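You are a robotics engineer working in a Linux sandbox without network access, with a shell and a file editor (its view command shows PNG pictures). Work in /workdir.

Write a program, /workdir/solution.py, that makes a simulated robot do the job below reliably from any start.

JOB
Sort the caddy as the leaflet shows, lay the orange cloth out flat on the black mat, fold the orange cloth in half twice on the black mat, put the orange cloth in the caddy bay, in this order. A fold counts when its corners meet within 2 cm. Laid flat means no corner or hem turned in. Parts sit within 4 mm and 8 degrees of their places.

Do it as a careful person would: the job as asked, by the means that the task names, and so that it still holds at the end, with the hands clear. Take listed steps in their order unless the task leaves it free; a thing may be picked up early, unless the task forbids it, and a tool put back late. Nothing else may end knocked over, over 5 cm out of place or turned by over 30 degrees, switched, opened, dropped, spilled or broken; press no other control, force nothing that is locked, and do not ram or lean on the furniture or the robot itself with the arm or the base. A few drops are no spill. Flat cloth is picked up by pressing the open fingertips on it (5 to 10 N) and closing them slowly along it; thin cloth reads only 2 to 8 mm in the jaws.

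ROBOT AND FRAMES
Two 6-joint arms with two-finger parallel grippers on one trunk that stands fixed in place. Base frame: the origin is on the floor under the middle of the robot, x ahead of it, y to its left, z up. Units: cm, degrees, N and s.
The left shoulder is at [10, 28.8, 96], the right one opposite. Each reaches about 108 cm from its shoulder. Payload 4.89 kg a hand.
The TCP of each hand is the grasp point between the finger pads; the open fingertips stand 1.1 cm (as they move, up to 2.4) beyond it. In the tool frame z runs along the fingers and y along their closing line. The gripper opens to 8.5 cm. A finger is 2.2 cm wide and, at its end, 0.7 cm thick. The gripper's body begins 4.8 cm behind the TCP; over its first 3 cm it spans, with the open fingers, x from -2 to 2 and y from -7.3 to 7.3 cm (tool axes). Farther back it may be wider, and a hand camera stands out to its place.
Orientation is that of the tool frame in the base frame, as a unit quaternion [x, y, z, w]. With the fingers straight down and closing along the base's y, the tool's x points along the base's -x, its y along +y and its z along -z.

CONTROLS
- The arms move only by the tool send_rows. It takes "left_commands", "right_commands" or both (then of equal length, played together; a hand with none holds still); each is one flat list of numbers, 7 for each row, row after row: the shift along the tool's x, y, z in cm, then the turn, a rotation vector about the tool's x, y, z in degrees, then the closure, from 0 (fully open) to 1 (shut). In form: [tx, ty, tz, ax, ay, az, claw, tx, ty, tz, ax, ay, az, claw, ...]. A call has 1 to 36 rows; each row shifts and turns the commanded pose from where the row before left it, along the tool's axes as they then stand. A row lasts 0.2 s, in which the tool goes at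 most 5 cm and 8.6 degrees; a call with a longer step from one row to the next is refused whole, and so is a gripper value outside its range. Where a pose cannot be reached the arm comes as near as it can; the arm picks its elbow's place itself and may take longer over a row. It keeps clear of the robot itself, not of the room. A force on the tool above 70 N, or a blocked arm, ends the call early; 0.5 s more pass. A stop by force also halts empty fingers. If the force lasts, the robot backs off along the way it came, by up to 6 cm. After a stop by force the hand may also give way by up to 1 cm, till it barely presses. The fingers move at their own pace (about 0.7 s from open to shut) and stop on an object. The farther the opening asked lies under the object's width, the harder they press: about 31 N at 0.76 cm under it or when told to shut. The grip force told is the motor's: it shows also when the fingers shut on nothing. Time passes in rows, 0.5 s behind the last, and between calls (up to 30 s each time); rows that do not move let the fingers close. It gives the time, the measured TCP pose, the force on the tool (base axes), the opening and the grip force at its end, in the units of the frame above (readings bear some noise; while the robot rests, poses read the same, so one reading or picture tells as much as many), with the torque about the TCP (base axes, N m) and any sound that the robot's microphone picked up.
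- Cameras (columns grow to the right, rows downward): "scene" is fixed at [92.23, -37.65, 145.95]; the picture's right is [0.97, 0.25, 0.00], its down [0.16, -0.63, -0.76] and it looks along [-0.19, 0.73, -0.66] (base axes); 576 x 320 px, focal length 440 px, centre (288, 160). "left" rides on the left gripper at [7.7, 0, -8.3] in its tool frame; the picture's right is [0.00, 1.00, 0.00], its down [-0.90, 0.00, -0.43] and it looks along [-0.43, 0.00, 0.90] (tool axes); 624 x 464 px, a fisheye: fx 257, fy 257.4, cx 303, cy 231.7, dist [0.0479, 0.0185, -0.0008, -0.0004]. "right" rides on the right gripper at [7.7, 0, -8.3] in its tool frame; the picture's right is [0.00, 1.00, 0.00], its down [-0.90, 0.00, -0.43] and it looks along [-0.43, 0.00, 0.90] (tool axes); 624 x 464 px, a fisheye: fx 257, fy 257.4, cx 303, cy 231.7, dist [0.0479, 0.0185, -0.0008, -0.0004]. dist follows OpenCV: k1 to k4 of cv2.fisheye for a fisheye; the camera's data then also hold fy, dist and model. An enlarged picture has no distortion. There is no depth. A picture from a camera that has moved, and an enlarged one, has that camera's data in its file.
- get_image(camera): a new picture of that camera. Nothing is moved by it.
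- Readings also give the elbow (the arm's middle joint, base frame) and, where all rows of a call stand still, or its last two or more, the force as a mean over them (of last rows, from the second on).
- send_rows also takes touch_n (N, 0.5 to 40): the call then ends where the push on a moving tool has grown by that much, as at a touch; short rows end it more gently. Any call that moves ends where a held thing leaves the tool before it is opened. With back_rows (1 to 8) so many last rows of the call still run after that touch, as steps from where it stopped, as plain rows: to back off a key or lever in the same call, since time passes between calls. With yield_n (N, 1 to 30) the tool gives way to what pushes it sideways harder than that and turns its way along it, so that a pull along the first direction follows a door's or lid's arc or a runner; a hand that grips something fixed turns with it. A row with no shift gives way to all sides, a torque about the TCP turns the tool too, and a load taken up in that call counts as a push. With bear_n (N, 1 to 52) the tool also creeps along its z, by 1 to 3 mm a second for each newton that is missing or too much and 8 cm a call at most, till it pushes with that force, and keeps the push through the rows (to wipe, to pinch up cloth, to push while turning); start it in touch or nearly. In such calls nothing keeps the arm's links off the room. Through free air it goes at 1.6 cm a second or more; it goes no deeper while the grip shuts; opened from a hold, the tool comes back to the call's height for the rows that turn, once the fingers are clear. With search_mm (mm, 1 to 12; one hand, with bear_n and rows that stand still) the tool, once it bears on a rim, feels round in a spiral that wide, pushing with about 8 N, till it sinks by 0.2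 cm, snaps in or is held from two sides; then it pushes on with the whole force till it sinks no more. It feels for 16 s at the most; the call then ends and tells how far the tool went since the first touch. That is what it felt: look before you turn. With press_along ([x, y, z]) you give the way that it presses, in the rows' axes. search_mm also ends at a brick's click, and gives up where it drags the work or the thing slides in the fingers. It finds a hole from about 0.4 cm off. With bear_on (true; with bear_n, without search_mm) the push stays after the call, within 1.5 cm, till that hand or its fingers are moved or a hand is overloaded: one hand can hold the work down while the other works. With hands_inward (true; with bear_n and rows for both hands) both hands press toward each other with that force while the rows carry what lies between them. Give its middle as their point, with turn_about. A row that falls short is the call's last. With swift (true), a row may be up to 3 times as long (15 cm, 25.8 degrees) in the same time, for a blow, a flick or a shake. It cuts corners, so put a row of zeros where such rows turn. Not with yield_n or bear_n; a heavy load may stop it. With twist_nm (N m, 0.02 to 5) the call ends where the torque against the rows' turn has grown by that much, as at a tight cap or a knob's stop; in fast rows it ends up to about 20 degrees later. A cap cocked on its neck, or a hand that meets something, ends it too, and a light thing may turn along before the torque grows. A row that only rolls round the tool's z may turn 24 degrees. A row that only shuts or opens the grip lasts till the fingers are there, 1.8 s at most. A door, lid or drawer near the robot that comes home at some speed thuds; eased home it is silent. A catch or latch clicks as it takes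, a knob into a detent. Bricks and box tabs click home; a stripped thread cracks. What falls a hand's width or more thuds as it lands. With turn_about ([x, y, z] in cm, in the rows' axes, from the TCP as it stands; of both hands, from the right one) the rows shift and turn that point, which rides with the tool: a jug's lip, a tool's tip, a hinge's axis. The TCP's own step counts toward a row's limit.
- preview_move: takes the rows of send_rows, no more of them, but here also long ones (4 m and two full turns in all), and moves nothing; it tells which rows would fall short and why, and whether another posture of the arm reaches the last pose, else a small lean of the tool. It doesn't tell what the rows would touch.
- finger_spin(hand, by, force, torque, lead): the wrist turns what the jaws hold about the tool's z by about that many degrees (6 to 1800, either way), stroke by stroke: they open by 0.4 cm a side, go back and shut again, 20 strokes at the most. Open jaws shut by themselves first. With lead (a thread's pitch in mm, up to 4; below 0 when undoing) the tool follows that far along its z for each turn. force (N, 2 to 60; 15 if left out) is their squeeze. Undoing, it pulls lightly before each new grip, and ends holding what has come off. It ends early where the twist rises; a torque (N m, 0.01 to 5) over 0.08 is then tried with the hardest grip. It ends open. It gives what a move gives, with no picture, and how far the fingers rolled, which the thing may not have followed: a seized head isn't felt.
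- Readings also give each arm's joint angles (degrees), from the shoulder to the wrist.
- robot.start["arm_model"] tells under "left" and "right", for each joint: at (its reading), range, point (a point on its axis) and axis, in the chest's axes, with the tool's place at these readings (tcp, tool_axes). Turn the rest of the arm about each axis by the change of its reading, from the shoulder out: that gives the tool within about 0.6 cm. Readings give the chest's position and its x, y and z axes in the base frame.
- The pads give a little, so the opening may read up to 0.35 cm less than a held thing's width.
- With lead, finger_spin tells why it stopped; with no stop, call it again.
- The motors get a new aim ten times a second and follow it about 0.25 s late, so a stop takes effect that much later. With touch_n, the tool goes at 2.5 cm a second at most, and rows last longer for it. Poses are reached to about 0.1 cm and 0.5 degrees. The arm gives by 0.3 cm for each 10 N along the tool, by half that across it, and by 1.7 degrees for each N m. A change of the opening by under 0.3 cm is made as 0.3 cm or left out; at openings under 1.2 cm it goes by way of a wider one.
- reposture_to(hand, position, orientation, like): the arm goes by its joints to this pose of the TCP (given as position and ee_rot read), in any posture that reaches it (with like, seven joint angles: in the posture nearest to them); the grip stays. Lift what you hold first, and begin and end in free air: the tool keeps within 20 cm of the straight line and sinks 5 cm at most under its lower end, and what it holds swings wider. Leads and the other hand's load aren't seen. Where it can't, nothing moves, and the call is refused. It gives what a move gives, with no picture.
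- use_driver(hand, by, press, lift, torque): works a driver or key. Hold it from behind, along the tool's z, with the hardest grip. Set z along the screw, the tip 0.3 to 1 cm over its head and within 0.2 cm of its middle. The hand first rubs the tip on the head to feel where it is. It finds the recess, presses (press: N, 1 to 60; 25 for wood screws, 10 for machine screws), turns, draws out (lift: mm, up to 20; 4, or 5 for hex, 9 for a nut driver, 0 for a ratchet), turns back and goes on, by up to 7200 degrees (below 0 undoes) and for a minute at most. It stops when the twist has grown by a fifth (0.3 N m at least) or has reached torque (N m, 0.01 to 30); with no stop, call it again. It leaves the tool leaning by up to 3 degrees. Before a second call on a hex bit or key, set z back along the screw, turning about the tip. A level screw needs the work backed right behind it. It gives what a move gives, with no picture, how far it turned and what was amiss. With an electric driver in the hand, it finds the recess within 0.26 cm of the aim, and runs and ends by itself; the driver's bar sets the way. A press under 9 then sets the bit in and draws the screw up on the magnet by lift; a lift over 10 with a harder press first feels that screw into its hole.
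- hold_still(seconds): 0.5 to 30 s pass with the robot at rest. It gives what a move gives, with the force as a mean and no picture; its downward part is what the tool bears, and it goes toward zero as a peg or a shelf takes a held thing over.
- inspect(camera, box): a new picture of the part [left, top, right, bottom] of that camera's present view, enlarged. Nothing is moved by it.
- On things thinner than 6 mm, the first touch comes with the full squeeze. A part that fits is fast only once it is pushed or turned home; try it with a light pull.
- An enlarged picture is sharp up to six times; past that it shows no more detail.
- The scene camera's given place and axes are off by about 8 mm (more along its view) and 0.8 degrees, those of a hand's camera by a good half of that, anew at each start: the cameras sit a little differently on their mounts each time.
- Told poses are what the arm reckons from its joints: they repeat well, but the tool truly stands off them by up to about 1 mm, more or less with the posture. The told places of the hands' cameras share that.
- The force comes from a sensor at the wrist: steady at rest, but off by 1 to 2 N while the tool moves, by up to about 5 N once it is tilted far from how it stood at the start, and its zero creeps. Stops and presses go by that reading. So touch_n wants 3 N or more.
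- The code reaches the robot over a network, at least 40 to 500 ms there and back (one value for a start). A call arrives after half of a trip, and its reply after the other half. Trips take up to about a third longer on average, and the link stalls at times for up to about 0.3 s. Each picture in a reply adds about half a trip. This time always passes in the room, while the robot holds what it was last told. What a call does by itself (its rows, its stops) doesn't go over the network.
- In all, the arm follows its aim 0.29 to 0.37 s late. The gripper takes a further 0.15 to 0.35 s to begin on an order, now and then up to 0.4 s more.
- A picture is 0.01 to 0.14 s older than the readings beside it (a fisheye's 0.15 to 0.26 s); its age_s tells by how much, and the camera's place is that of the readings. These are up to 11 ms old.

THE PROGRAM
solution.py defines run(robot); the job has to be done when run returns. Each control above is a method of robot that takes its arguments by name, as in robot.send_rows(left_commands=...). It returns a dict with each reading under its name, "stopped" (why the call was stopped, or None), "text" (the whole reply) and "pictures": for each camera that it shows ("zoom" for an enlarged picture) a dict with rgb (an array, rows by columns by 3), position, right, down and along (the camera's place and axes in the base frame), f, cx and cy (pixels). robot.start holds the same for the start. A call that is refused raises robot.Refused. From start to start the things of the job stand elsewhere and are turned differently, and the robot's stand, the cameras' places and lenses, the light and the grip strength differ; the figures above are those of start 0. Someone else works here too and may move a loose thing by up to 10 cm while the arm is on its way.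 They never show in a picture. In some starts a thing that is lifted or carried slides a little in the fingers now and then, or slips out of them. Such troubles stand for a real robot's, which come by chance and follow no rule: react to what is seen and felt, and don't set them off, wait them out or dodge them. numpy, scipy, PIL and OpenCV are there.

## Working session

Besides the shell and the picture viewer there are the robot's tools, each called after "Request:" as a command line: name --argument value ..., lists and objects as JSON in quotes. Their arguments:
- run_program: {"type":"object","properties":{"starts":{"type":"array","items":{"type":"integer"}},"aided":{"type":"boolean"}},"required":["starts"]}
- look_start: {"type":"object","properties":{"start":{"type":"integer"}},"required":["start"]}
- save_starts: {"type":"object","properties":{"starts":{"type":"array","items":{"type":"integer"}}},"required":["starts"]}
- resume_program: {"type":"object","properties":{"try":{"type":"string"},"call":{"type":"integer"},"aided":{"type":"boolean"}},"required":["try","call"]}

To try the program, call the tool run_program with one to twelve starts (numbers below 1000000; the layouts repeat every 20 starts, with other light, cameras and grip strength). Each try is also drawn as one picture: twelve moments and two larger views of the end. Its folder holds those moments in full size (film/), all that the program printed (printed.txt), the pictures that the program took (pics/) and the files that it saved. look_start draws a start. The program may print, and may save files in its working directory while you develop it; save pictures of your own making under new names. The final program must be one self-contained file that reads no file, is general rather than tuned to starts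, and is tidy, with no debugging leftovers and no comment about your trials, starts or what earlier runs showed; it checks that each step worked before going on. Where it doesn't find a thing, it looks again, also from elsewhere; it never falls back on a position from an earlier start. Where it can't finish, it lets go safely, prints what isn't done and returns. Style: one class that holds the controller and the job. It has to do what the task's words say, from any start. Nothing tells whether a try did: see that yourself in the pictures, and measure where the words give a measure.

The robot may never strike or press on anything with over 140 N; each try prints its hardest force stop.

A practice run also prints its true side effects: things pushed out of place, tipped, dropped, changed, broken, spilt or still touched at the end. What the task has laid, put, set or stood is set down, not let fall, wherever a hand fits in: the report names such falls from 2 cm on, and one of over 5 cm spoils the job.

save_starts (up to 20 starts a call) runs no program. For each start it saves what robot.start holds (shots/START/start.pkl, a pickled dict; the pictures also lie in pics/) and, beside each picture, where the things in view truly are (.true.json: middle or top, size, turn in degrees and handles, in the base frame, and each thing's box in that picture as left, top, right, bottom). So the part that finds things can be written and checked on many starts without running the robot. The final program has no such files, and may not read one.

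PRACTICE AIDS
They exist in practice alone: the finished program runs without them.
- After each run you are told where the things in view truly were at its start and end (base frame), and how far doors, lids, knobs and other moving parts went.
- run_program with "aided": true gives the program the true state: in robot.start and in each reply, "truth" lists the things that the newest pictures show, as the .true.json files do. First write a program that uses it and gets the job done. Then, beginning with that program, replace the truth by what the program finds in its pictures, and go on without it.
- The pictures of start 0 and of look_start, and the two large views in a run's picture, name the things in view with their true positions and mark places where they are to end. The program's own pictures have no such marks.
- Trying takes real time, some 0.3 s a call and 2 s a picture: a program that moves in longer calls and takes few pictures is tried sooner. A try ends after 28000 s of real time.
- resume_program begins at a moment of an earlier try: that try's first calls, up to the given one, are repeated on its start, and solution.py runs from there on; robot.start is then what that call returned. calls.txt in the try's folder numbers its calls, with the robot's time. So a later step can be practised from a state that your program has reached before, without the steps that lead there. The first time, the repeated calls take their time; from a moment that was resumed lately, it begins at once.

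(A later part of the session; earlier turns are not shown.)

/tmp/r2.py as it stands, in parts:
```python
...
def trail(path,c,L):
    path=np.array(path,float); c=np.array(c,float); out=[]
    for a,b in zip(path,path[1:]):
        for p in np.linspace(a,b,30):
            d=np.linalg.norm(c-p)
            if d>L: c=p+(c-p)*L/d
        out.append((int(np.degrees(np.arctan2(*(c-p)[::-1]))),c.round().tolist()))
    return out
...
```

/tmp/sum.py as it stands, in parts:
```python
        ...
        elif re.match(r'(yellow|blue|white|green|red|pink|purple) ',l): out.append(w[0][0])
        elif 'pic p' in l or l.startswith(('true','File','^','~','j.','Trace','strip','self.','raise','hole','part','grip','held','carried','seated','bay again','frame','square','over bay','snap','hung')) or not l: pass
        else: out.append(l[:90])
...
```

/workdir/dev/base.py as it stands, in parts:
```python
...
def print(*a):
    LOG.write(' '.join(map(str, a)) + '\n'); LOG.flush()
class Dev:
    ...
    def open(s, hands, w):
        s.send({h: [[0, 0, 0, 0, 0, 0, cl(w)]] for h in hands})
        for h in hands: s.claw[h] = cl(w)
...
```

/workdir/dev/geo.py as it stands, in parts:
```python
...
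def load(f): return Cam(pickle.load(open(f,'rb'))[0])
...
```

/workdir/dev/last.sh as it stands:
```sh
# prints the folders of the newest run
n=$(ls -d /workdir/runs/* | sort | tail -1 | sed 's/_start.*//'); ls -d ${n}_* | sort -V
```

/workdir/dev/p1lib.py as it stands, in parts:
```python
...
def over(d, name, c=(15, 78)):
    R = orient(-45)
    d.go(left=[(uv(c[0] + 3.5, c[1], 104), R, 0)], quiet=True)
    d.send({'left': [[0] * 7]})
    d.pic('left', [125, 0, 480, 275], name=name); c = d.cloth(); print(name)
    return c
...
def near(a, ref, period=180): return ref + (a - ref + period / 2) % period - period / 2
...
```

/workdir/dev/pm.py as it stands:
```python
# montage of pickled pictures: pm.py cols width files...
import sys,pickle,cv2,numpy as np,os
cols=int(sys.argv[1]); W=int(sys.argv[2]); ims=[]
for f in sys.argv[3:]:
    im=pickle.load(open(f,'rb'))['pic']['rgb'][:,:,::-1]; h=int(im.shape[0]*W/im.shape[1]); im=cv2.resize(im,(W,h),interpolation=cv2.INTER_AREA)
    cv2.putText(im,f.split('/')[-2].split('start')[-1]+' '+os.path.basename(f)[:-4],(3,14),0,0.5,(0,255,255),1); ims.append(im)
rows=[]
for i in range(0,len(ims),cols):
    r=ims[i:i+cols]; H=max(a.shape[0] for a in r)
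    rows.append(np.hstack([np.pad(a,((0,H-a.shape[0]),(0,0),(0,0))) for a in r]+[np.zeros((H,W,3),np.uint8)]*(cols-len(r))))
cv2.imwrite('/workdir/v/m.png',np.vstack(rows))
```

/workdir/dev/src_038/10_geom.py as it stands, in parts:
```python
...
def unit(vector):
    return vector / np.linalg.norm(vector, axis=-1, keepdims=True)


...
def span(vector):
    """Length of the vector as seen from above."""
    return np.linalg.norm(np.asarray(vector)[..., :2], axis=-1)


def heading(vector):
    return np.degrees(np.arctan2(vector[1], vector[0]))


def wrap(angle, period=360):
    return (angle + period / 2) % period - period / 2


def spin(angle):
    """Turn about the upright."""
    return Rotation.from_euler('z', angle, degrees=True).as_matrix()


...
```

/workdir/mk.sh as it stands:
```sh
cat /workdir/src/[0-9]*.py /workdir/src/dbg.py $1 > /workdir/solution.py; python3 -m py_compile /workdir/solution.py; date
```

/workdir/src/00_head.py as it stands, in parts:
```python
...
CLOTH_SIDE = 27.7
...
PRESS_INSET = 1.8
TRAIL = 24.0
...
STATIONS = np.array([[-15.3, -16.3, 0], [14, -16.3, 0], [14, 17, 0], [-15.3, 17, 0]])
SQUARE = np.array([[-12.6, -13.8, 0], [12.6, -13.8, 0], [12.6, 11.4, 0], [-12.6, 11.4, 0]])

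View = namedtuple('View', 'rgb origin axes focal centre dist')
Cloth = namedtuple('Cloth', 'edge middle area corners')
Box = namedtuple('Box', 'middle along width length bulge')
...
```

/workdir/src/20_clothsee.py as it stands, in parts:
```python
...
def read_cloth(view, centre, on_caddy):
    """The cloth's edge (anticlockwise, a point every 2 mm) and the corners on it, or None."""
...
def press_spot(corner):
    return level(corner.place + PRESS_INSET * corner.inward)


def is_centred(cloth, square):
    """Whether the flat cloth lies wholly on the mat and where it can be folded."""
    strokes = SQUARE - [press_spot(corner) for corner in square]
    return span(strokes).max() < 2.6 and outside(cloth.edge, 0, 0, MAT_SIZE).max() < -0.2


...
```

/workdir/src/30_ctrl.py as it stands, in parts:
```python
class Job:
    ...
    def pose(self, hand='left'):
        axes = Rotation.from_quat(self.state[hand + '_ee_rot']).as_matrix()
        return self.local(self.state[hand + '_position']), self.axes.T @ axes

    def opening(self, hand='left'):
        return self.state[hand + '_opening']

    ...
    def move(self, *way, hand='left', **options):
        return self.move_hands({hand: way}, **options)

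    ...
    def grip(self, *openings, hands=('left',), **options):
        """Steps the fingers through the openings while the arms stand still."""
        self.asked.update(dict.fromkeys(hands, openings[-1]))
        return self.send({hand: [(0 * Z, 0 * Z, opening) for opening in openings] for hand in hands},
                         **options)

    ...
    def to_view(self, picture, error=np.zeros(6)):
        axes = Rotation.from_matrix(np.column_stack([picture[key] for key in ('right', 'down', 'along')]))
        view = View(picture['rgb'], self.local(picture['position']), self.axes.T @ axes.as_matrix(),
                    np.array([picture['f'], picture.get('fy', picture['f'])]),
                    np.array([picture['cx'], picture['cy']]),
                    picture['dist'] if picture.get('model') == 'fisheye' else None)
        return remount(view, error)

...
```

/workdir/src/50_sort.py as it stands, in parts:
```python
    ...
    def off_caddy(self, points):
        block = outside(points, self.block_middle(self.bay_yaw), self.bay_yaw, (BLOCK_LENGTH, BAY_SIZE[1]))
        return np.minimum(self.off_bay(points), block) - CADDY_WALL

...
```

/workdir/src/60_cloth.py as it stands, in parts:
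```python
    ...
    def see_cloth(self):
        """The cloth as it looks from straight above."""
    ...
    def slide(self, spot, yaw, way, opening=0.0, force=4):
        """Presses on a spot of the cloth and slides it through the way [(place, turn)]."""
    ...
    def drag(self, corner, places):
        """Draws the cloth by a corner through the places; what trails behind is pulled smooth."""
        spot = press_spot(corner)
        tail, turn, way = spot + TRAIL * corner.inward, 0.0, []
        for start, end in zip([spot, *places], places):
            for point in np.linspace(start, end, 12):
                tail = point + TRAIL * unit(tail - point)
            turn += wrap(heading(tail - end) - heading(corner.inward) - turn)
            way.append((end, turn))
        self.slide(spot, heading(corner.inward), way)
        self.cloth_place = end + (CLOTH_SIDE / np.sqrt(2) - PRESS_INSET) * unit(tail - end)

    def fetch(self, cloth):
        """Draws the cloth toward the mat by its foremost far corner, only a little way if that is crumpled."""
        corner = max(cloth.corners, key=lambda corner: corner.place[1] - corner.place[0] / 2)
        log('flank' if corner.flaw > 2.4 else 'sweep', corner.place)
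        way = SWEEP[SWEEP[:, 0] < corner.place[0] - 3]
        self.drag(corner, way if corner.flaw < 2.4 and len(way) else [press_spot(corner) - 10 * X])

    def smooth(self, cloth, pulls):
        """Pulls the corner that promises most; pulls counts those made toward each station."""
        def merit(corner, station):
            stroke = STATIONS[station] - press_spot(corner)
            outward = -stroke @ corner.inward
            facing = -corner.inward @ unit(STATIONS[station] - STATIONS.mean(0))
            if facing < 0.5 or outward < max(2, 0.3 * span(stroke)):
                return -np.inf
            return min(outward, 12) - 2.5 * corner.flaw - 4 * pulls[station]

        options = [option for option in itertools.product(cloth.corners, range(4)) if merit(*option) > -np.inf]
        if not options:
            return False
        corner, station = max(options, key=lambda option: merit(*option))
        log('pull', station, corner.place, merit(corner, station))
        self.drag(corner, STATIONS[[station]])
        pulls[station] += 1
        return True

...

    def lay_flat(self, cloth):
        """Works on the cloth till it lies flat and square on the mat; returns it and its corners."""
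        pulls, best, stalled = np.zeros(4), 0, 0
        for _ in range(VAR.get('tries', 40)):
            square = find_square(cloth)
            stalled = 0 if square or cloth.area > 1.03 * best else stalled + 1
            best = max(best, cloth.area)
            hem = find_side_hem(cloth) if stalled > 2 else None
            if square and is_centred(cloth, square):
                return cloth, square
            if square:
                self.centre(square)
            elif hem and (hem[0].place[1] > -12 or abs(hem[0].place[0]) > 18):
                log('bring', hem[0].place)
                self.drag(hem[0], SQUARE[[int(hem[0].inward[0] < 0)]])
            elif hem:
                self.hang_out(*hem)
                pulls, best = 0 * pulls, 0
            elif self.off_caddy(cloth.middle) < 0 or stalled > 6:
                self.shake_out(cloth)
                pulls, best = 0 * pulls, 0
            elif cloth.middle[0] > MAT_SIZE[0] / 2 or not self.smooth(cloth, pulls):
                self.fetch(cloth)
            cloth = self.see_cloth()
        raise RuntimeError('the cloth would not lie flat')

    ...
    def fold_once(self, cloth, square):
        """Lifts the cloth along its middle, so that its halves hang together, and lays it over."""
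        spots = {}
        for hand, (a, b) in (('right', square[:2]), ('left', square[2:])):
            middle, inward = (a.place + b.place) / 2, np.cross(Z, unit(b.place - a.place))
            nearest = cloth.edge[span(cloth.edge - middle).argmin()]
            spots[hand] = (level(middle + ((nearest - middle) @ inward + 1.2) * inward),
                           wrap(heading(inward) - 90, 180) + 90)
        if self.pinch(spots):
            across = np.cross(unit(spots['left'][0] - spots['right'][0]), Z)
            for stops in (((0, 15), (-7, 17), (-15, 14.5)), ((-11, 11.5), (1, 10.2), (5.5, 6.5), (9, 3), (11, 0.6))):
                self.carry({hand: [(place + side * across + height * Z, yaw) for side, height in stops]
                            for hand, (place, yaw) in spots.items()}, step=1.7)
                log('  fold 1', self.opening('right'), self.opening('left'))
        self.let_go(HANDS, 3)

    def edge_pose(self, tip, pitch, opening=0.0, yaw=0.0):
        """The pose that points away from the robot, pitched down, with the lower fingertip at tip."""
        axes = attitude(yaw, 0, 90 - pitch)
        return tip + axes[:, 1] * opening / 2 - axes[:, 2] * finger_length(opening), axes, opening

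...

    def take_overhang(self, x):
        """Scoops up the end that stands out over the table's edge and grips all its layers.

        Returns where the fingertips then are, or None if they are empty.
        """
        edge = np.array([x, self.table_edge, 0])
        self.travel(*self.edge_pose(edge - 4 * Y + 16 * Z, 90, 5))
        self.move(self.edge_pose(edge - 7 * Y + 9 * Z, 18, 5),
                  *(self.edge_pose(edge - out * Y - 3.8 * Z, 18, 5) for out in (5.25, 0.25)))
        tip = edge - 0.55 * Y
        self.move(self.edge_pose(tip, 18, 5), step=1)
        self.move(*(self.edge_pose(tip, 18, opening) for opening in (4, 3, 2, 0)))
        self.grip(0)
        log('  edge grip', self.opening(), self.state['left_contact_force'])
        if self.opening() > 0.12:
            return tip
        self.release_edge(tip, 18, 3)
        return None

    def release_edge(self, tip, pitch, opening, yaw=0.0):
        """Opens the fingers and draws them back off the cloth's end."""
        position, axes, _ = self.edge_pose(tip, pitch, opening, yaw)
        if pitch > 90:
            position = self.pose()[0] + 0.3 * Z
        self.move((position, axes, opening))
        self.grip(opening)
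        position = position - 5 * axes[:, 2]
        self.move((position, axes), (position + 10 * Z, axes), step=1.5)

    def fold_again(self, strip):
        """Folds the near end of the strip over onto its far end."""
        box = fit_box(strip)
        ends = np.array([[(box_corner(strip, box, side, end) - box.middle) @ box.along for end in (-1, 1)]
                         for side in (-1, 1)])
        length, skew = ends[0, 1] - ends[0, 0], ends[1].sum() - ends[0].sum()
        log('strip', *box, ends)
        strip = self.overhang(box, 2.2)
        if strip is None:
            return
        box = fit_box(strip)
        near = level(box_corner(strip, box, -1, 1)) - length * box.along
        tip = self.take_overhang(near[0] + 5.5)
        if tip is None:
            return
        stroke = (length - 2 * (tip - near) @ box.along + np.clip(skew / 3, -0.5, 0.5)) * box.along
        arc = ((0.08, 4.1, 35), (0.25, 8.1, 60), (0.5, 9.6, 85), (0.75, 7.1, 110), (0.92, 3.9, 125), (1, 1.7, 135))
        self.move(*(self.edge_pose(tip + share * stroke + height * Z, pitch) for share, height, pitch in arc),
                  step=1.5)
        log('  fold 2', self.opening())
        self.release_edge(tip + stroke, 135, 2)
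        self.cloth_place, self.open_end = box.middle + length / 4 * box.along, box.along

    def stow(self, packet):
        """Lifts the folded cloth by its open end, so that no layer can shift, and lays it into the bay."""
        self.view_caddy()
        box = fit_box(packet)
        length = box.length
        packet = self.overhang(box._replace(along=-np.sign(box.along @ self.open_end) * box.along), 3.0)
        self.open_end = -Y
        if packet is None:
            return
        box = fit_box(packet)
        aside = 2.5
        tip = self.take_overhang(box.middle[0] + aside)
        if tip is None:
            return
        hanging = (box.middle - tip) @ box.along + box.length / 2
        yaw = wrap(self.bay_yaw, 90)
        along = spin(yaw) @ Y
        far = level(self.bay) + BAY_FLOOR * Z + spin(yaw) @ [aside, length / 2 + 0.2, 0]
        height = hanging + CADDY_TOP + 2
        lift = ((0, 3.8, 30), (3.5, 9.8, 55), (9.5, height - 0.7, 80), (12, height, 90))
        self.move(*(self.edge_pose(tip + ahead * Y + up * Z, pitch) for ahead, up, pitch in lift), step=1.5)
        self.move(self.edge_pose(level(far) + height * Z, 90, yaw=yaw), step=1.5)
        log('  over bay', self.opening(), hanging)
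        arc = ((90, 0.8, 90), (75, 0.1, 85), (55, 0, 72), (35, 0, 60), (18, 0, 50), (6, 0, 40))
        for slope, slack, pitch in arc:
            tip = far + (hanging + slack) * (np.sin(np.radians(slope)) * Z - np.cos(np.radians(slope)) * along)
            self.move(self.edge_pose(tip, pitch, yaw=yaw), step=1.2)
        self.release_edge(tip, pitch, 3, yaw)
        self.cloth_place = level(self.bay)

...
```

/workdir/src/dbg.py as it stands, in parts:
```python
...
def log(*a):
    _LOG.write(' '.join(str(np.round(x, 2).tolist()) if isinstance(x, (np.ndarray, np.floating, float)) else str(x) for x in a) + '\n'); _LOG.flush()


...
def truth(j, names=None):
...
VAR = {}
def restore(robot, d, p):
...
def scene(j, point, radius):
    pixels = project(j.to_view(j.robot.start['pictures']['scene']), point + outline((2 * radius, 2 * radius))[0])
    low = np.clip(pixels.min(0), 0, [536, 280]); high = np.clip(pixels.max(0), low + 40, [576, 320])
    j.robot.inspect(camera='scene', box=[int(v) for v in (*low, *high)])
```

View /workdir/v/m.png

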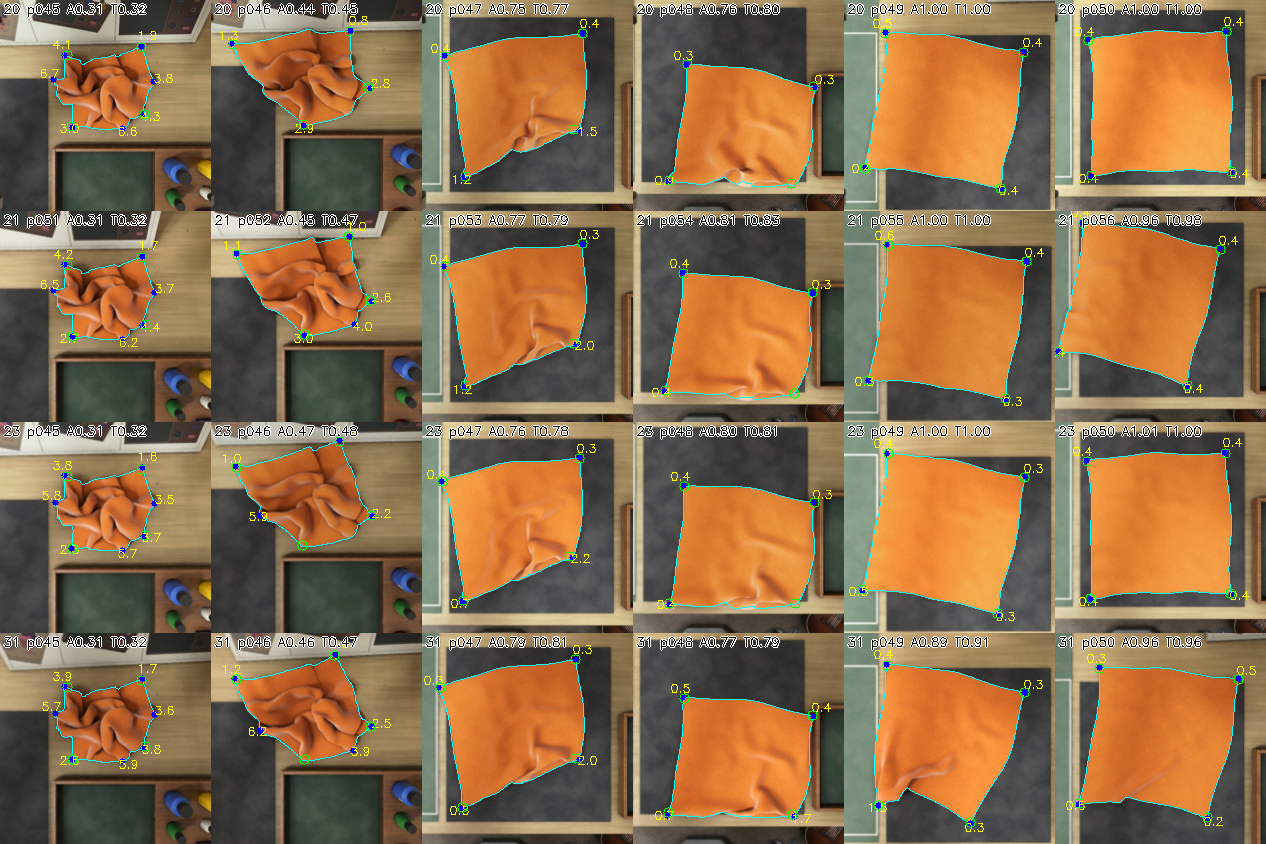

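```bash
cd /workdir; cp -r src dev/src_040; python3 - <<'E'
import re
p='src/00_head.py'; s=open(p).read()
s=s.replace("""SQUARE = np.array([[-12.6, -13.8, 0], [12.6, -13.8, 0], [12.6, 11.4, 0], [-12.6, 11.4, 0]])
""","""SQUARE = np.array([[-12.6, -13.8, 0], [12.6, -13.8, 0], [12.6, 11.4, 0], [-12.6, 11.4, 0]])
# Farther left than this, the cloth could catch on the next mat.
ROOM_LEFT = -18.2
""")
open(p,'w').write(s)
p='src/20_clothsee.py'; s=open(p).read()
s=s.replace('''def is_centred(cloth, square):''','''def trail(corner, places):
    """The way that the cloth trails from each of the places, when drawn through them by a corner."""
    spot = press_spot(corner)
    tail, ways = spot + TRAIL * corner.inward, []
    for start, end in zip([spot, *places], places):
        for point in np.linspace(start, end, 12):
            tail = point + TRAIL * unit(tail - point)
        ways.append(unit(tail - end))
    return ways


def room_toward(corner, goal):
    """The place nearest to goal to which a corner can be drawn without the cloth leaving its room."""
    for place in np.linspace(goal, press_spot(corner), 30):
        behind = trail(corner, [place])[0]
        flank = min((spin(side) @ behind)[0] for side in (-45, 45))
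        if place[0] - PRESS_INSET * behind[0] + CLOTH_SIDE * flank > ROOM_LEFT:
            break
    return place


def skew(square):
    """How far the right hem of the flat cloth is sheared away from the robot, against the left one."""
    a, b, c, d = (corner.place for corner in square)
    return (span(c - a) - span(d - b)) / np.sqrt(2)


def is_centred(cloth, square):''')
open(p,'w').write(s)
p='src/60_cloth.py'; s=open(p).read()
a=s.index("        spot = press_spot(corner)\n        tail, turn, way"); b=s.index("    def fetch")
s=s[:a]+'''        ways = trail(corner, places)
        turns = np.cumsum(wrap(np.diff([heading(way) for way in (corner.inward, *ways)])))
        self.slide(press_spot(corner), heading(corner.inward), list(zip(places, turns)))
        self.cloth_place = places[-1] + (CLOTH_SIDE / np.sqrt(2) - PRESS_INSET) * ways[-1]

'''+s[b:]
s=s.replace("stroke = STATIONS[station] - press_spot(corner)\n            outward","stroke = room_toward(corner, STATIONS[station]) - press_spot(corner)\n            outward")
s=s.replace("self.drag(corner, STATIONS[[station]])","self.drag(corner, [room_toward(corner, STATIONS[station])])")
s=s.replace('''    def lay_flat(self, cloth):''','''    def square_up(self, square):
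        """Takes the shear out of the flat cloth by a short pull at an end of its shorter diagonal."""
        shear = skew(square)
        index = max((0, 2) if shear < 0 else (1, 3), key=lambda k: (square[k].place - SQUARE[k]) @ square[k].inward)
        corner = square[index]
        log('square', index, shear)
        self.drag(corner, [press_spot(corner) - (VAR.get('q0', 0.3) + VAR.get('q1', 1.0) * abs(shear)) * corner.inward])

    def lay_flat(self, cloth):''')
s=s.replace("pulls, best, stalled = np.zeros(4), 0, 0\n","pulls, best, stalled, squarings = np.zeros(4), 0, 0, 0\n")
s=s.replace('''            if square and is_centred(cloth, square):
                return cloth, square
            if square:
''','''            log('  skew', skew(square) if square else '')
            if square and is_centred(cloth, square):
                if abs(skew(square)) < 0.25 + 0.15 * squarings:
                    return cloth, square
                self.square_up(square)
                squarings += 1
            elif square:
''')
s=s.replace('''        self.move(*(self.edge_pose(tip, 18, opening) for opening in (4, 3, 2, 0)))
        self.grip(0)
''','''        self.move(self.edge_pose(tip, 18, 4), self.edge_pose(tip, 18, 3), (*self.edge_pose(tip, 18)[:2], 2.4))
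        self.grip(0)
''')
s=s.replace("length, skew = ends","length, slant = ends").replace("np.clip(skew / 3,","np.clip(slant / 3,")
open(p,'w').write(s)
E
cat /tmp/run3.py /tmp/mkv.py /tmp/run1.py; grep -n "def wrap" -A4 src/10_geom.py;  grep -n "def heading" -A4 src/10_geom.py
```

```text
def run(robot):
    n = %s.get(round(robot.start['left_position'][0], 1), 0)
    VAR.update(P=[(-8, 0, 0), (-12, -1, 0)][n %% 2], tries=7)
    spy = _Spy(robot); j = Job(spy); spy.job = j
    try:
        j.survey(); j.find_bay()
        j.fold_once(*j.lay_flat(j.see_cloth()))
        log('state', 1, *fit_box(j.see_cloth()))
        log('DONE')
    except Exception:
        log(_tb.format_exc()[-400:])
import pickle,sys,glob
m={round(pickle.load(open('/workdir/shots/%d/start.pkl'%i,'rb'))['left_position'][0],1):i for i in range(20)}
assert len(m)>=18, m
open('/tmp/run.py','w').write(open(sys.argv[1]).read()%(m,))
print(len(m))


def run(robot):
    spy = _Spy(robot); j = Job(spy); spy.job = j
    try:
        j.run()
    except Exception:
        log(_tb.format_exc()[-600:])
23:def wrap(angle, period=360):
24-    return (angle + period / 2) % period - period / 2
25-
26-
27-def spin(angle):
19:def heading(vector):
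20-    return np.degrees(np.arctan2(vector[1], vector[0]))
21-
22-
23-def wrap(angle, period=360):
```

```bash
cd /workdir; cat > /tmp/f3.py <<'E'
import sys,numpy as np
for d in sys.argv[1:]:
    try: L=[l.strip() for l in open(d+'/log.txt')]
    except: continue
    out=[]
    for l in L:
        w=l.split()
        if l.startswith('fold 1'): break
        if l.startswith(('pull','centre','square')): out.append(w[0][0]+w[1])
        if l.startswith(('hang','shake')): out.append(w[0])
        if l.startswith('true cloth') and float(w[-2])>0.9:
            b=np.array(eval(l[11:l.index(']]')+2]))[:,:2]; m=b.mean(0); o=np.argsort(np.arctan2(*(b-m).T[::-1])); b=b[o]
            out.append('[%.1f %.1f]'%(np.linalg.norm(b[2]-b[0]),np.linalg.norm(b[3]-b[1])))
    print(d[5:], ' '.join(out)[:330])
E
python3 /tmp/f3.py runs/039_start* runs/037_start* runs/036_start* runs/035_start*
```

```text
039_start20 p1 p3 [39.5 38.5] c1 [39.4 38.8]
039_start21 p1 p3 [39.6 38.7] c1 [38.4 38.5] p2 [39.8 36.6] p1 [38.5 37.7] hang p1 p3 p2 p1 p1 p0 p2 p3 p0 p1 p3 [39.6 31.4] p2 [40.0 32.1] p0 [40.0 31.2] p2 [40.1 30.4] p0 [40.0 30.3] hang [39.3 29.4] p1 [39.7 31.1] p3 [39.8 32.3] p1 [39.6 32.3] hang [38.9 30.8] p2 [39.4 32.7] p1 [39.3 34.0] p3 [39.5 35.2] p1 [39.5 35.0] hang p1 [39.1 33.5
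039_start22 p2 [39.5 31.9] p0 [40.0 32.1] p2 [40.1 32.1] p3 [40.2 37.3] p1 [40.2 38.5] c3 [40.1 38.6]
039_start23 p1 p3 [39.6 38.8] c1 [39.5 38.8]
039_start24 p1 p3 [39.5 38.3] c1 [39.7 38.6]
039_start25 p1 p3 [39.6 38.5] c1 [39.8 38.6]
039_start26 p1 p3 [39.7 38.8] c1 [39.6 39.0]
039_start27 p1 p3 [39.5 38.8] c1 [39.6 38.9]
039_start28 p1 p3 [39.7 38.6] c1 [39.7 38.8]
039_start29 p2 p0 [40.2 32.1] p3 [40.1 36.7] p1 [40.1 38.4] c3 [40.0 38.6]
039_start30 p1 p3 [39.3 38.8] c1 [39.4 39.0]
039_start31 p1 p3 [36.8 35.5] p2 [40.3 36.7] p0 [40.3 37.0] p1 [40.3 38.1] c3 [40.3 38.2] c1 [40.3 38.1]
037_start0 shake p2 p3 p0 p2 p3 p1 p0 p2
037_start1 shake p2 p0 p2 p0 p1 p3 p1 p3
037_start2 p2 [39.8 32.3] p0 [40.1 32.3] p3 [40.2 37.4] p1 [40.2 38.4] s[3.1, c3 [40.2 38.6] s[1.28,
037_start3 p3 shake p2 p1 p2 p0 p1 p3 p2
037_start4 shake p2 p1 p3 p0 p1 p2 p0 p3
037_start5 p3 p0 [33.5 39.3] p2 [38.6 39.5] s[8.0, c0 [38.9 39.4] s[0.2, c1 [38.8 39.8] s[0.32,
037_start6 p3 p0 p2 [39.6 37.0] p1 [39.2 38.4] s[2.37, c3 [39.5 38.9] s[0.72,
037_start7 p3 shake p1 p2 p3 p1 p2 p0 p2
036_start2 hang [36.2 37.3] p3 [36.2 39.9] p1 [36.0 40.0] p2 [36.5 38.0] hang [36.0 37.1] p2 [38.5 39.6] hang [38.9 39.6] hang [38.8 39.6] hang [36.5 36.8] p2 [38.8 39.5] hang [39.0 39.5] hang p2 [27.7 39.1] p0 [28.1 39.2] p2 [28.1 39.2] hang [28.2 39.3] hang p2 [36.6 39.4] p0 [37.0 39.8] p1 [36.8 40.0]
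035_start2 hang p3 [33.5 39.3] p1 [33.3 39.2] p2 p0 [33.9 39.0] p2 [34.1 38.3] p0 [33.9 38.9] p2 [34.2 38.5] shake p1 p3 p1 p3 [38.2 36.9] p1 [38.1 37.6] p3 [38.2 37.6]
```

```bash
cd /workdir; python3 - <<'E'
p='src/60_cloth.py'; s=open(p).read()
a=s.index("    def square_up"); b=s.index("    def lay_flat")
s=s[:a]+s[b:]
s=s.replace("pulls, best, stalled, squarings = np.zeros(4), 0, 0, 0\n","pulls, best, stalled = np.zeros(4), 0, 0\n")
s=s.replace('''            log('  skew', skew(square) if square else '')
            if square and is_centred(cloth, square):
                if abs(skew(square)) < 0.25 + 0.15 * squarings:
                    return cloth, square
                self.square_up(square)
                squarings += 1
            elif square:
''','''            if square and is_centred(cloth, square):
                return cloth, square
            if square:
''')
s=s.replace('''        """Lifts the cloth along its middle, so that its halves hang together, and lays it over."""
        spots = {}
        for hand, (a, b) in (('right', square[:2]), ('left', square[2:])):
            middle, inward = (a.place + b.place) / 2, np.cross(Z, unit(b.place - a.place))
''','''        """Lifts the cloth along its middle, so that its halves hang together, and lays it over.

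        If the cloth lies sheared, the crease is slanted to keep the ends of the strip even.
        """
        log('  shear', shear(square))
        spots = {}
        for hand, (a, b) in (('right', square[:2]), ('left', square[2:])):
            hem = unit(b.place - a.place)
            middle, inward = (a.place + b.place) / 2 + 0.3 * shear(square) * hem - 0.15 * X, np.cross(Z, hem)
''')
s=s.replace('''    def take_overhang(self, x):''','''    def take_overhang(self, x, pitch=18):''')
s=s.replace('''        self.move(self.edge_pose(tip, 18, 4), self.edge_pose(tip, 18, 3), (*self.edge_pose(tip, 18)[:2], 2.4))
''','''        self.move(self.edge_pose(tip, pitch, 4), self.edge_pose(tip, pitch, 3), (*self.edge_pose(tip + VAR.get('up', 0) * Z, pitch)[:2], VAR.get('gap', 2.4)))
''')
s=s.replace("self.release_edge(tip, 18, 3)","self.release_edge(tip, pitch, 3)")
s=s.replace("tip = self.take_overhang(box.middle[0] + aside)","tip = self.take_overhang(box.middle[0] + aside, VAR.get('pre', 18))")
s=s.replace("lift = ((0, 3.8, 30),","lift = ((0, 3.8, max(30, VAR.get('pre', 18))),")
open(p,'w').write(s)
p='src/20_clothsee.py'; s=open(p).read()
s=s.replace("def skew(square):","def shear(square):")
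open(p,'w').write(s)
E
cat > /tmp/run6.py <<'E'


def snap(j, tag):
    p = j.pose()[0]
    scene(j, np.array([14, -8, 0]), 28); log('snap', tag, j.opening(), p, j.state['left_contact_force']); truth(j, ['cloth'])


def run(robot):
    try:
        VAR.update(pre=36)
        j = restore(robot, '039_start31', 'p056')
        j.view_caddy = lambda: None
        D = _pk.load(open('/workdir/runs/039_start31/p056.pkl', 'rb'))
        view = j.to_view(D['pic'], j.mount_error); view = view._replace(rgb=np.clip(view.rgb * j.gains, 0, 255).astype(np.uint8))
        strip = read_cloth(view, np.array([5, -8, .15]), lambda p: j.off_caddy(p) < 1)
        overhang = j.overhang
        j.overhang = lambda box, by: strip
        D = _pk.load(open('/workdir/runs/039_start31/p055.pkl', 'rb'))
        view = j.to_view(D['pic'], j.mount_error); view = view._replace(rgb=np.clip(view.rgb * j.gains, 0, 255).astype(np.uint8))
        j.fold_again(read_cloth(view, np.array([5, -2, .15]), lambda p: j.off_caddy(p) < 1))
        j.overhang = overhang
        packet = j.see_cloth()
        move, grip = j.move, j.grip
        def spy_move(*way, **k):
            r = move(*way, **k); snap(j, len(way)); return r
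        def spy_grip(*way, **k):
            r = grip(*way, **k); snap(j, 'grip'); return r
        take = j.take_overhang
        def spy_take(*a):
            j.move, j.grip = spy_move, spy_grip
            return take(*a)
        j.take_overhang = spy_take
        j.stow(packet)
        j.move, j.grip = move, grip
        j.see_cloth()
    except Exception:
        log(_tb.format_exc()[-600:])
E
sh mk.sh /tmp/run6.py
```

```text
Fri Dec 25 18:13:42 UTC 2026
```

Request:
resume_program --try "039_start31" --call 331 --aided true

```text
start 31: the program ran to its end; ended at 730 s after 56 calls; force stops 0; side effects: none; picture: runs/041_start31/film.png
truly, at the start (base frame, cm): blue guitar polish bottle middle [83.8, 27.0, 79.1], turned -45.0 degrees; yellow fretboard oil bottle middle [88.5, 22.3, 78.6], turned -45.0 degrees; green string cleaner bottle middle [77.4, 25.2, 78.1], turned -45.0 degrees; white nut lubricant bottle middle [86.8, 15.9, 77.6], turned -45.0 degrees; red wax pot middle [75.7, 18.9, 76.5], turned -45.0 degrees; purple coarse fret eraser middle [80.4, 14.2, 76.7], turned -45.0 degrees; pink fine fret eraser middle [82.1, 20.6, 76.7], turned -45.0 degrees; orange cloth middle [96.6, 35.7, 75.6], its own corners [[96.6, 45.8, 74.1], [87.1, 35.0, 74.1], [99.2, 26.5, 74.1], [108.1, 36.4, 74.2]], 32% lying open; black mat top [66.5, 44.6, 74.2], turned -45.0 degrees; caddy bay top [82.1, 20.6, 74.7], turned -45.0 degrees; care kit caddy middle [86.3, 16.3, 75.3], turned -45.0 degrees
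truly, at the end (base frame, cm): blue guitar polish bottle middle [95.6, 16.3, 79.1], turned -46.0 degrees; yellow fretboard oil bottle middle [100.0, 12.0, 78.6], turned -45.0 degrees; green string cleaner bottle middle [91.8, 12.4, 78.1], turned -45.0 degrees; white nut lubricant bottle middle [96.7, 8.6, 77.6], turned -45.0 degrees; red wax pot middle [87.0, 7.7, 76.5], turned -45.0 degrees; purple coarse fret eraser middle [93.7, 5.6, 76.7], turned -45.0 degrees; pink fine fret eraser middle [90.5, 2.5, 76.7], turned -45.0 degrees; orange cloth middle [82.6, 20.1, 75.2], its own corners [[82.8, 10.2, 74.8], [83.8, 11.3, 75.6], [82.4, 10.9, 74.8], [83.2, 11.2, 74.9]], 28% lying open; black mat top [66.5, 44.6, 74.2], turned -45.0 degrees; caddy bay top [82.1, 20.6, 74.7], turned -45.0 degrees; care kit caddy middle [86.3, 16.3, 75.3], turned -45.0 degrees
```

```bash
cd /workdir; grep -v "pic p" $(sh dev/last.sh)/log.txt | cut -c1-130
```

```text
strip [5.0, -1.56, 0.0] [-0.03, 1.0, 0.0] 13.84 27.44 1.08 [[-14.75, 13.75], [-13.93, 14.31]]
  edge grip 0.26 [1.6, 0.3, 5.3]
  fold 2 0.26
     true cloth [[-2.3, 6.7, 0.3], [-2.0, 5.7, 1.2], [-1.5, 6.6, 0.3], [-1.8, 5.5, 0.5]] 0.27 2.5
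     cloth area 0.26 [5.05, -0.5, 0.15] corners [12.3, -7.1]:0.4 [12.0, 7.1]:1.0 [-2.3, 6.9]:0.5 [-2.4, -7.7]:0.3 t 650.0 wall 257
     true cloth [[13.3, -22.4, -0.5], [12.8, -21.4, 0.7], [12.6, -21.9, -0.9], [12.7, -21.3, 0.1]] 0.26 2.3
     cloth area 0.24 [5.54, -15.61, 0.15] corners [13.3, -22.6]:0.5 [11.9, -8.0]:0.4 [-2.0, -10.0]:0.4 [-0.4, -22.6]:0.6 t 677.7 w
overhang 2.96 [5.29, -15.61, 0.0] [-0.09, 1.0, 0.0] 13.82 13.01 0.96
snap 3 5.02 [7.84, -21.46, 18.03] [-0.4, 0.5, -0.4]
     true cloth [[13.3, -22.4, -0.5], [12.8, -21.4, 0.7], [12.6, -21.9, -0.9], [12.7, -21.3, 0.1]] 0.26 2.3
snap 3 5.02 [7.66, -21.48, -0.69] [1.1, -1.4, -1.7]
     true cloth [[13.3, -22.4, -0.5], [12.8, -21.4, 0.7], [12.6, -21.9, -0.9], [12.7, -21.3, 0.1]] 0.26 2.3
snap 1 5.02 [7.76, -21.82, 2.95] [0.8, -1.4, -2.3]
     true cloth [[13.0, -22.7, 0.2], [12.8, -21.4, 0.9], [12.4, -22.3, 0.2], [12.6, -21.3, 0.2]] 0.27 2.3
snap 3 2.38 [7.8, -22.51, 1.44] [1.7, -0.8, -0.9]
     true cloth [[13.1, -22.7, -0.0], [12.9, -21.4, 0.8], [12.5, -22.2, -0.3], [12.6, -21.4, 0.2]] 0.27 2.3
snap grip 0.56 [7.81, -22.52, 1.68] [1.8, -0.5, 3.7]
     true cloth [[13.0, -23.0, 1.0], [12.7, -21.7, 1.5], [12.3, -22.6, 0.9], [12.6, -21.9, 0.6]] 0.26 2.3
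  edge grip 0.56 [1.8, -0.5, 3.7]
snap 4 0.43 [7.91, -8.31, 18.07] [-0.5, -0.1, -1.0]
     true cloth [[13.2, -7.9, 18.0], [12.2, -5.9, 16.9], [12.4, -8.7, 17.4], [12.6, -8.8, 16.7]] 0.08 17.9
snap 1 0.43 [30.5, 1.12, 18.51] [-0.9, 0.7, -0.8]
     true cloth [[35.9, 1.6, 18.4], [34.8, 3.4, 17.3], [35.1, 0.7, 17.7], [35.3, 0.7, 17.1]] 0.08 18.4
  over bay 0.43 11.65
snap 1 0.43 [30.5, 1.18, 15.31] [-0.4, 0.3, 0.3]
     true cloth [[35.9, 1.7, 15.3], [34.9, 3.5, 14.2], [35.0, 0.8, 14.6], [35.3, 0.8, 13.9]] 0.08 15.2
snap 1 0.43 [30.49, -2.11, 14.31] [-0.2, 0.3, -0.4]
     true cloth [[35.8, -2.0, 14.2], [34.9, 0.2, 13.3], [35.1, -2.5, 13.5], [35.2, -2.5, 12.9]] 0.11 14.0
snap 1 0.43 [30.52, -6.27, 12.33] [0.4, 0.0, -0.1]
     true cloth [[35.8, -6.5, 12.2], [35.1, -3.9, 11.8], [35.1, -6.8, 11.4], [35.3, -6.7, 10.8]] 0.17 12.0
snap 1 0.43 [30.5, -9.59, 9.22] [0.7, -0.4, -0.9]
     true cloth [[35.8, -10.2, 8.9], [35.1, -7.3, 9.0], [35.0, -10.1, 8.1], [35.2, -9.9, 7.5]] 0.22 8.8
snap 1 0.43 [30.44, -11.5, 6.0] [0.7, -1.1, -0.9]
     true cloth [[35.6, -12.3, 5.4], [35.1, -9.4, 6.1], [34.8, -11.9, 4.7], [35.1, -11.6, 4.2]] 0.24 5.9
snap 1 0.43 [30.54, -12.12, 3.74] [3.7, 3.5, 9.9]
     true cloth [[35.8, -12.3, 3.5], [35.1, -10.2, 4.5], [34.8, -12.7, 2.2], [34.9, -12.1, 1.8]] 0.26 4.3
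snap 1 2.64 [30.5, -11.13, 4.61] [5.9, 5.9, 14.8]
     true cloth [[35.5, -12.6, 2.9], [35.5, -11.0, 2.9], [34.8, -12.3, 2.3], [34.9, -11.7, 1.9]] 0.26 3.4
snap grip 2.64 [30.5, -11.13, 4.61] [6.0, 5.8, 14.6]
     true cloth [[35.5, -12.6, 2.9], [35.5, -11.0, 2.9], [34.8, -12.3, 2.3], [34.9, -11.7, 1.9]] 0.26 3.4
snap 2 3.04 [30.51, -15.58, 16.84] [1.3, -0.9, -1.3]
     true cloth [[35.8, -12.8, 0.8], [35.7, -11.4, 1.6], [35.0, -12.6, 0.8], [35.3, -11.8, 0.9]] 0.28 2.6
     true cloth [[35.8, -12.8, 0.8], [35.7, -11.4, 1.6], [35.0, -12.6, 0.8], [35.3, -11.8, 0.9]] 0.28 2.6
     cloth area 0.25 [28.34, -6.1, 0.65] corners [35.8, -12.8]:0.6 [35.3, 1.3]:0.4 [21.1, 0.1]:0.4 [21.8, -13.8]:0.8 t 729.4 wall 
```

```bash
cd /workdir; cat > /tmp/run6.py <<'E'


def snap(j, tag):
    p = j.pose()[0]
    scene(j, np.array([6, -4, 0]), 18); log('snap', tag, j.opening(), p); truth(j, ['cloth'])


def run(robot):
    try:
        j = restore(robot, '039_start31', 'p056')
        D = _pk.load(open('/workdir/runs/039_start31/p056.pkl', 'rb'))
        view = j.to_view(D['pic'], j.mount_error); view = view._replace(rgb=np.clip(view.rgb * j.gains, 0, 255).astype(np.uint8))
        strip = read_cloth(view, np.array([5, -8, .15]), lambda p: j.off_caddy(p) < 1)
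        overhang = j.overhang
        j.overhang = lambda box, by: strip
        D = _pk.load(open('/workdir/runs/039_start31/p055.pkl', 'rb'))
        view = j.to_view(D['pic'], j.mount_error); view = view._replace(rgb=np.clip(view.rgb * j.gains, 0, 255).astype(np.uint8))
        move = j.move
        def spy_move(*way, **k):
            if len(way) != 6: return move(*way, **k)
            snap(j, 'before')
            for w in way: r = move(w, **k); snap(j, '')
            return r
        j.move = spy_move
        j.fold_again(read_cloth(view, np.array([5, -2, .15]), lambda p: j.off_caddy(p) < 1))
        snap(j, 'end')
    except Exception:
        log(_tb.format_exc()[-600:])
E
sh mk.sh /tmp/run6.py
```

```text
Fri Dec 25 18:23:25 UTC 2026
```

Request:
resume_program --try "039_start31" --call 331 --aided true

```text
start 31: the program ran to its end; ended at 649 s after 22 calls; force stops 0; side effects: none; picture: runs/042_start31/film.png
truly, at the start (base frame, cm): blue guitar polish bottle middle [83.8, 27.0, 79.1], turned -45.0 degrees; yellow fretboard oil bottle middle [88.5, 22.3, 78.6], turned -45.0 degrees; green string cleaner bottle middle [77.4, 25.2, 78.1], turned -45.0 degrees; white nut lubricant bottle middle [86.8, 15.9, 77.6], turned -45.0 degrees; red wax pot middle [75.7, 18.9, 76.5], turned -45.0 degrees; purple coarse fret eraser middle [80.4, 14.2, 76.7], turned -45.0 degrees; pink fine fret eraser middle [82.1, 20.6, 76.7], turned -45.0 degrees; orange cloth middle [96.6, 35.7, 75.6], its own corners [[96.6, 45.8, 74.1], [87.1, 35.0, 74.1], [99.2, 26.5, 74.1], [108.1, 36.4, 74.2]], 32% lying open; black mat top [66.5, 44.6, 74.2], turned -45.0 degrees; caddy bay top [82.1, 20.6, 74.7], turned -45.0 degrees; care kit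 caddy middle [86.3, 16.3, 75.3], turned -45.0 degrees
truly, at the end (base frame, cm): blue guitar polish bottle middle [95.6, 16.3, 79.1], turned -46.0 degrees; yellow fretboard oil bottle middle [100.0, 12.0, 78.6], turned -45.0 degrees; green string cleaner bottle middle [91.8, 12.4, 78.1], turned -45.0 degrees; white nut lubricant bottle middle [96.7, 8.6, 77.6], turned -45.0 degrees; red wax pot middle [87.0, 7.7, 76.5], turned -45.0 degrees; purple coarse fret eraser middle [93.7, 5.6, 76.7], turned -45.0 degrees; pink fine fret eraser middle [90.5, 2.5, 76.7], turned -45.0 degrees; orange cloth middle [69.4, 40.8, 74.7], its own corners [[69.7, 50.9, 74.3], [69.0, 49.8, 75.1], [69.6, 49.9, 74.3], [68.7, 49.4, 74.5]], 27% lying open; black mat top [66.5, 44.6, 74.2], turned -45.0 degrees; caddy bay top [82.1, 20.6, 74.7], turned -45.0 degrees; leaflet middle [112.9, 49.4, 87.3], turned -42.0 degrees; care kit caddy middle [86.3, 16.3, 75.3], turned -45.0 degrees
```

```bash
cd /workdir; grep -v "pic p" $(sh dev/last.sh)/log.txt | cut -c1-130;  python3 dev/pm.py 4 400 $(sh dev/last.sh)/p0*.pkl
```

```text
strip [5.0, -1.56, 0.0] [-0.03, 1.0, 0.0] 13.84 27.44 1.08 [[-14.75, 13.75], [-13.93, 14.31]]
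  edge grip 0.26 [0.9, -0.6, 4.6]
snap before 0.26 [4.29, -22.8, 0.98]
     true cloth [[-2.2, -23.0, 0.1], [-1.5, -21.9, -0.2], [-1.5, 5.7, 0.3], [-1.8, 4.6, 0.4]] 0.52 1.3
snap  0.23 [4.25, -20.57, 5.22]
     true cloth [[-1.2, -22.0, 3.4], [-0.3, -21.3, 2.4], [-1.5, 5.8, 0.3], [-1.8, 4.7, 0.4]] 0.49 4.7
snap  0.23 [4.24, -15.67, 10.18]
     true cloth [[-1.5, -17.4, 9.1], [-1.1, -16.8, 8.4], [-1.5, 5.7, 0.3], [-1.8, 4.7, 0.4]] 0.4 9.3
snap  0.26 [4.24, -8.5, 12.05]
     true cloth [[-2.1, -9.4, 11.6], [-1.5, -9.3, 11.0], [-1.5, 5.7, 0.3], [-1.8, 4.7, 0.4]] 0.33 11.4
snap  0.26 [4.15, -1.3, 9.4]
     true cloth [[-2.2, 0.0, 8.6], [-1.7, -1.6, 8.4], [-1.5, 5.8, 0.3], [-1.8, 4.7, 0.4]] 0.29 8.4
snap  0.26 [4.22, 3.4, 5.89]
     true cloth [[-1.9, 5.0, 4.2], [-1.6, 3.1, 4.9], [-1.5, 5.8, 0.3], [-1.8, 4.7, 0.4]] 0.27 4.7
snap  0.26 [4.1, 5.69, 3.35]
     true cloth [[-2.2, 6.7, 1.7], [-1.8, 5.1, 2.7], [-1.6, 6.0, 0.3], [-1.8, 4.9, 0.4]] 0.27 2.6
  fold 2 0.26
snap end 1.95 [4.13, 9.22, 17.23]
     true cloth [[-2.3, 6.7, 0.3], [-2.0, 5.5, 1.1], [-1.6, 6.0, 0.3], [-1.9, 5.0, 0.5]] 0.27 2.6
```

View /workdir/v/m.png

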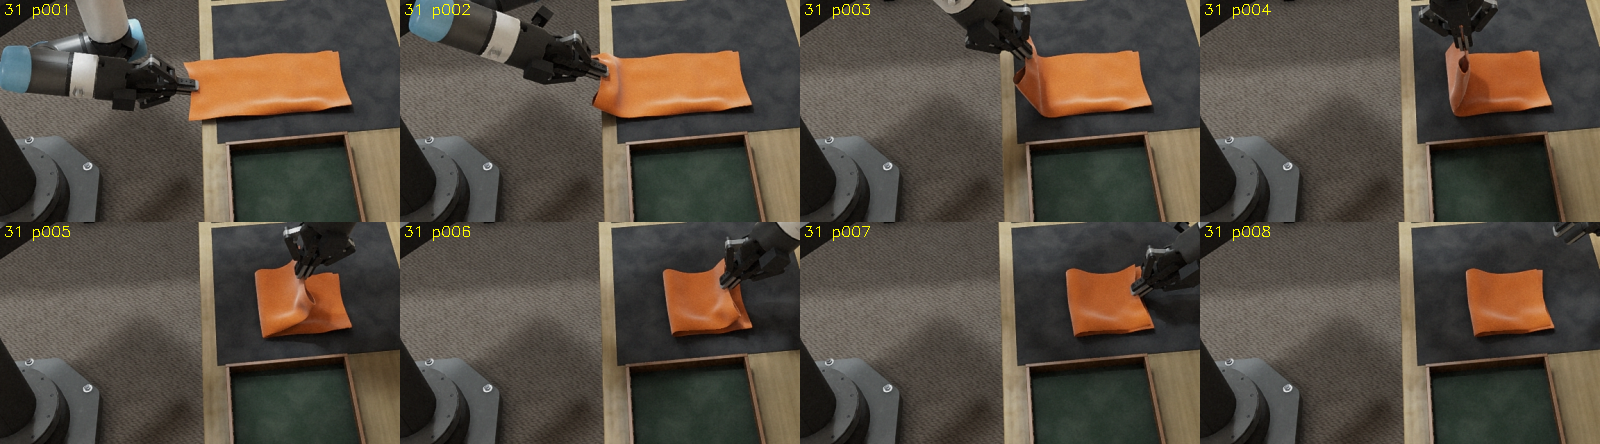

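```bash
cd /workdir; python3 - <<'E'
p='src/60_cloth.py'; s=open(p).read()
s=s.replace("def take_overhang(self, x, pitch=18):","def take_overhang(self, x, pitch):")
s=s.replace('''        """Scoops up the end that stands out over the table's edge and grips all its layers.
''','''        """Scoops up the end that stands out over the table's edge, bends it up by pitch and grips all its layers.
''')
s=s.replace('''        self.move(self.edge_pose(tip, pitch, 4), self.edge_pose(tip, pitch, 3), (*self.edge_pose(tip + VAR.get('up', 0) * Z, pitch)[:2], VAR.get('gap', 2.4)))
''','''        position, axes, _ = self.edge_pose(tip, pitch)
        self.move(self.edge_pose(tip, pitch, 4), self.edge_pose(tip, pitch, 3), (position, axes, 2.4))
''')
s=s.replace("tip = self.take_overhang(box.middle[0] + aside, VAR.get('pre', 18))","tip = self.take_overhang(box.middle[0] + aside, 38)")
s=s.replace("tip = self.take_overhang(near[0] + 5.5)","tip = self.take_overhang(near[0] + 5.5, 18)")
s=s.replace("lift = ((0, 3.8, max(30, VAR.get('pre', 18))),","lift = ((0, 3.8, 38),")
s=s.replace("[aside, length / 2 + 0.2, 0]","[aside, length / 2 + 0.9, 0]")
s=s.replace("(18, 0, 50), (6, 0, 40))","(20, 0, 50), (9, 0, 42))")
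s=s.replace("        self.release_edge(tip, pitch, 3, yaw)\n","        log('  in bay', self.state['left_contact_force'])\n        self.release_edge(tip, pitch, 3, yaw)\n")
s=s.replace("        self.grip(opening)\n        position = position - 5","        self.grip(opening)\n        log('  released', self.state['left_contact_force'])\n        position = position - 5")
open(p,'w').write(s)
E
sed -i "s/'snap','hung'/'snap','hung','in bay','released','shear'/" /tmp/sum.py; sh mk.sh /tmp/run1.py
```

```text
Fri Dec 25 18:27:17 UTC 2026
```

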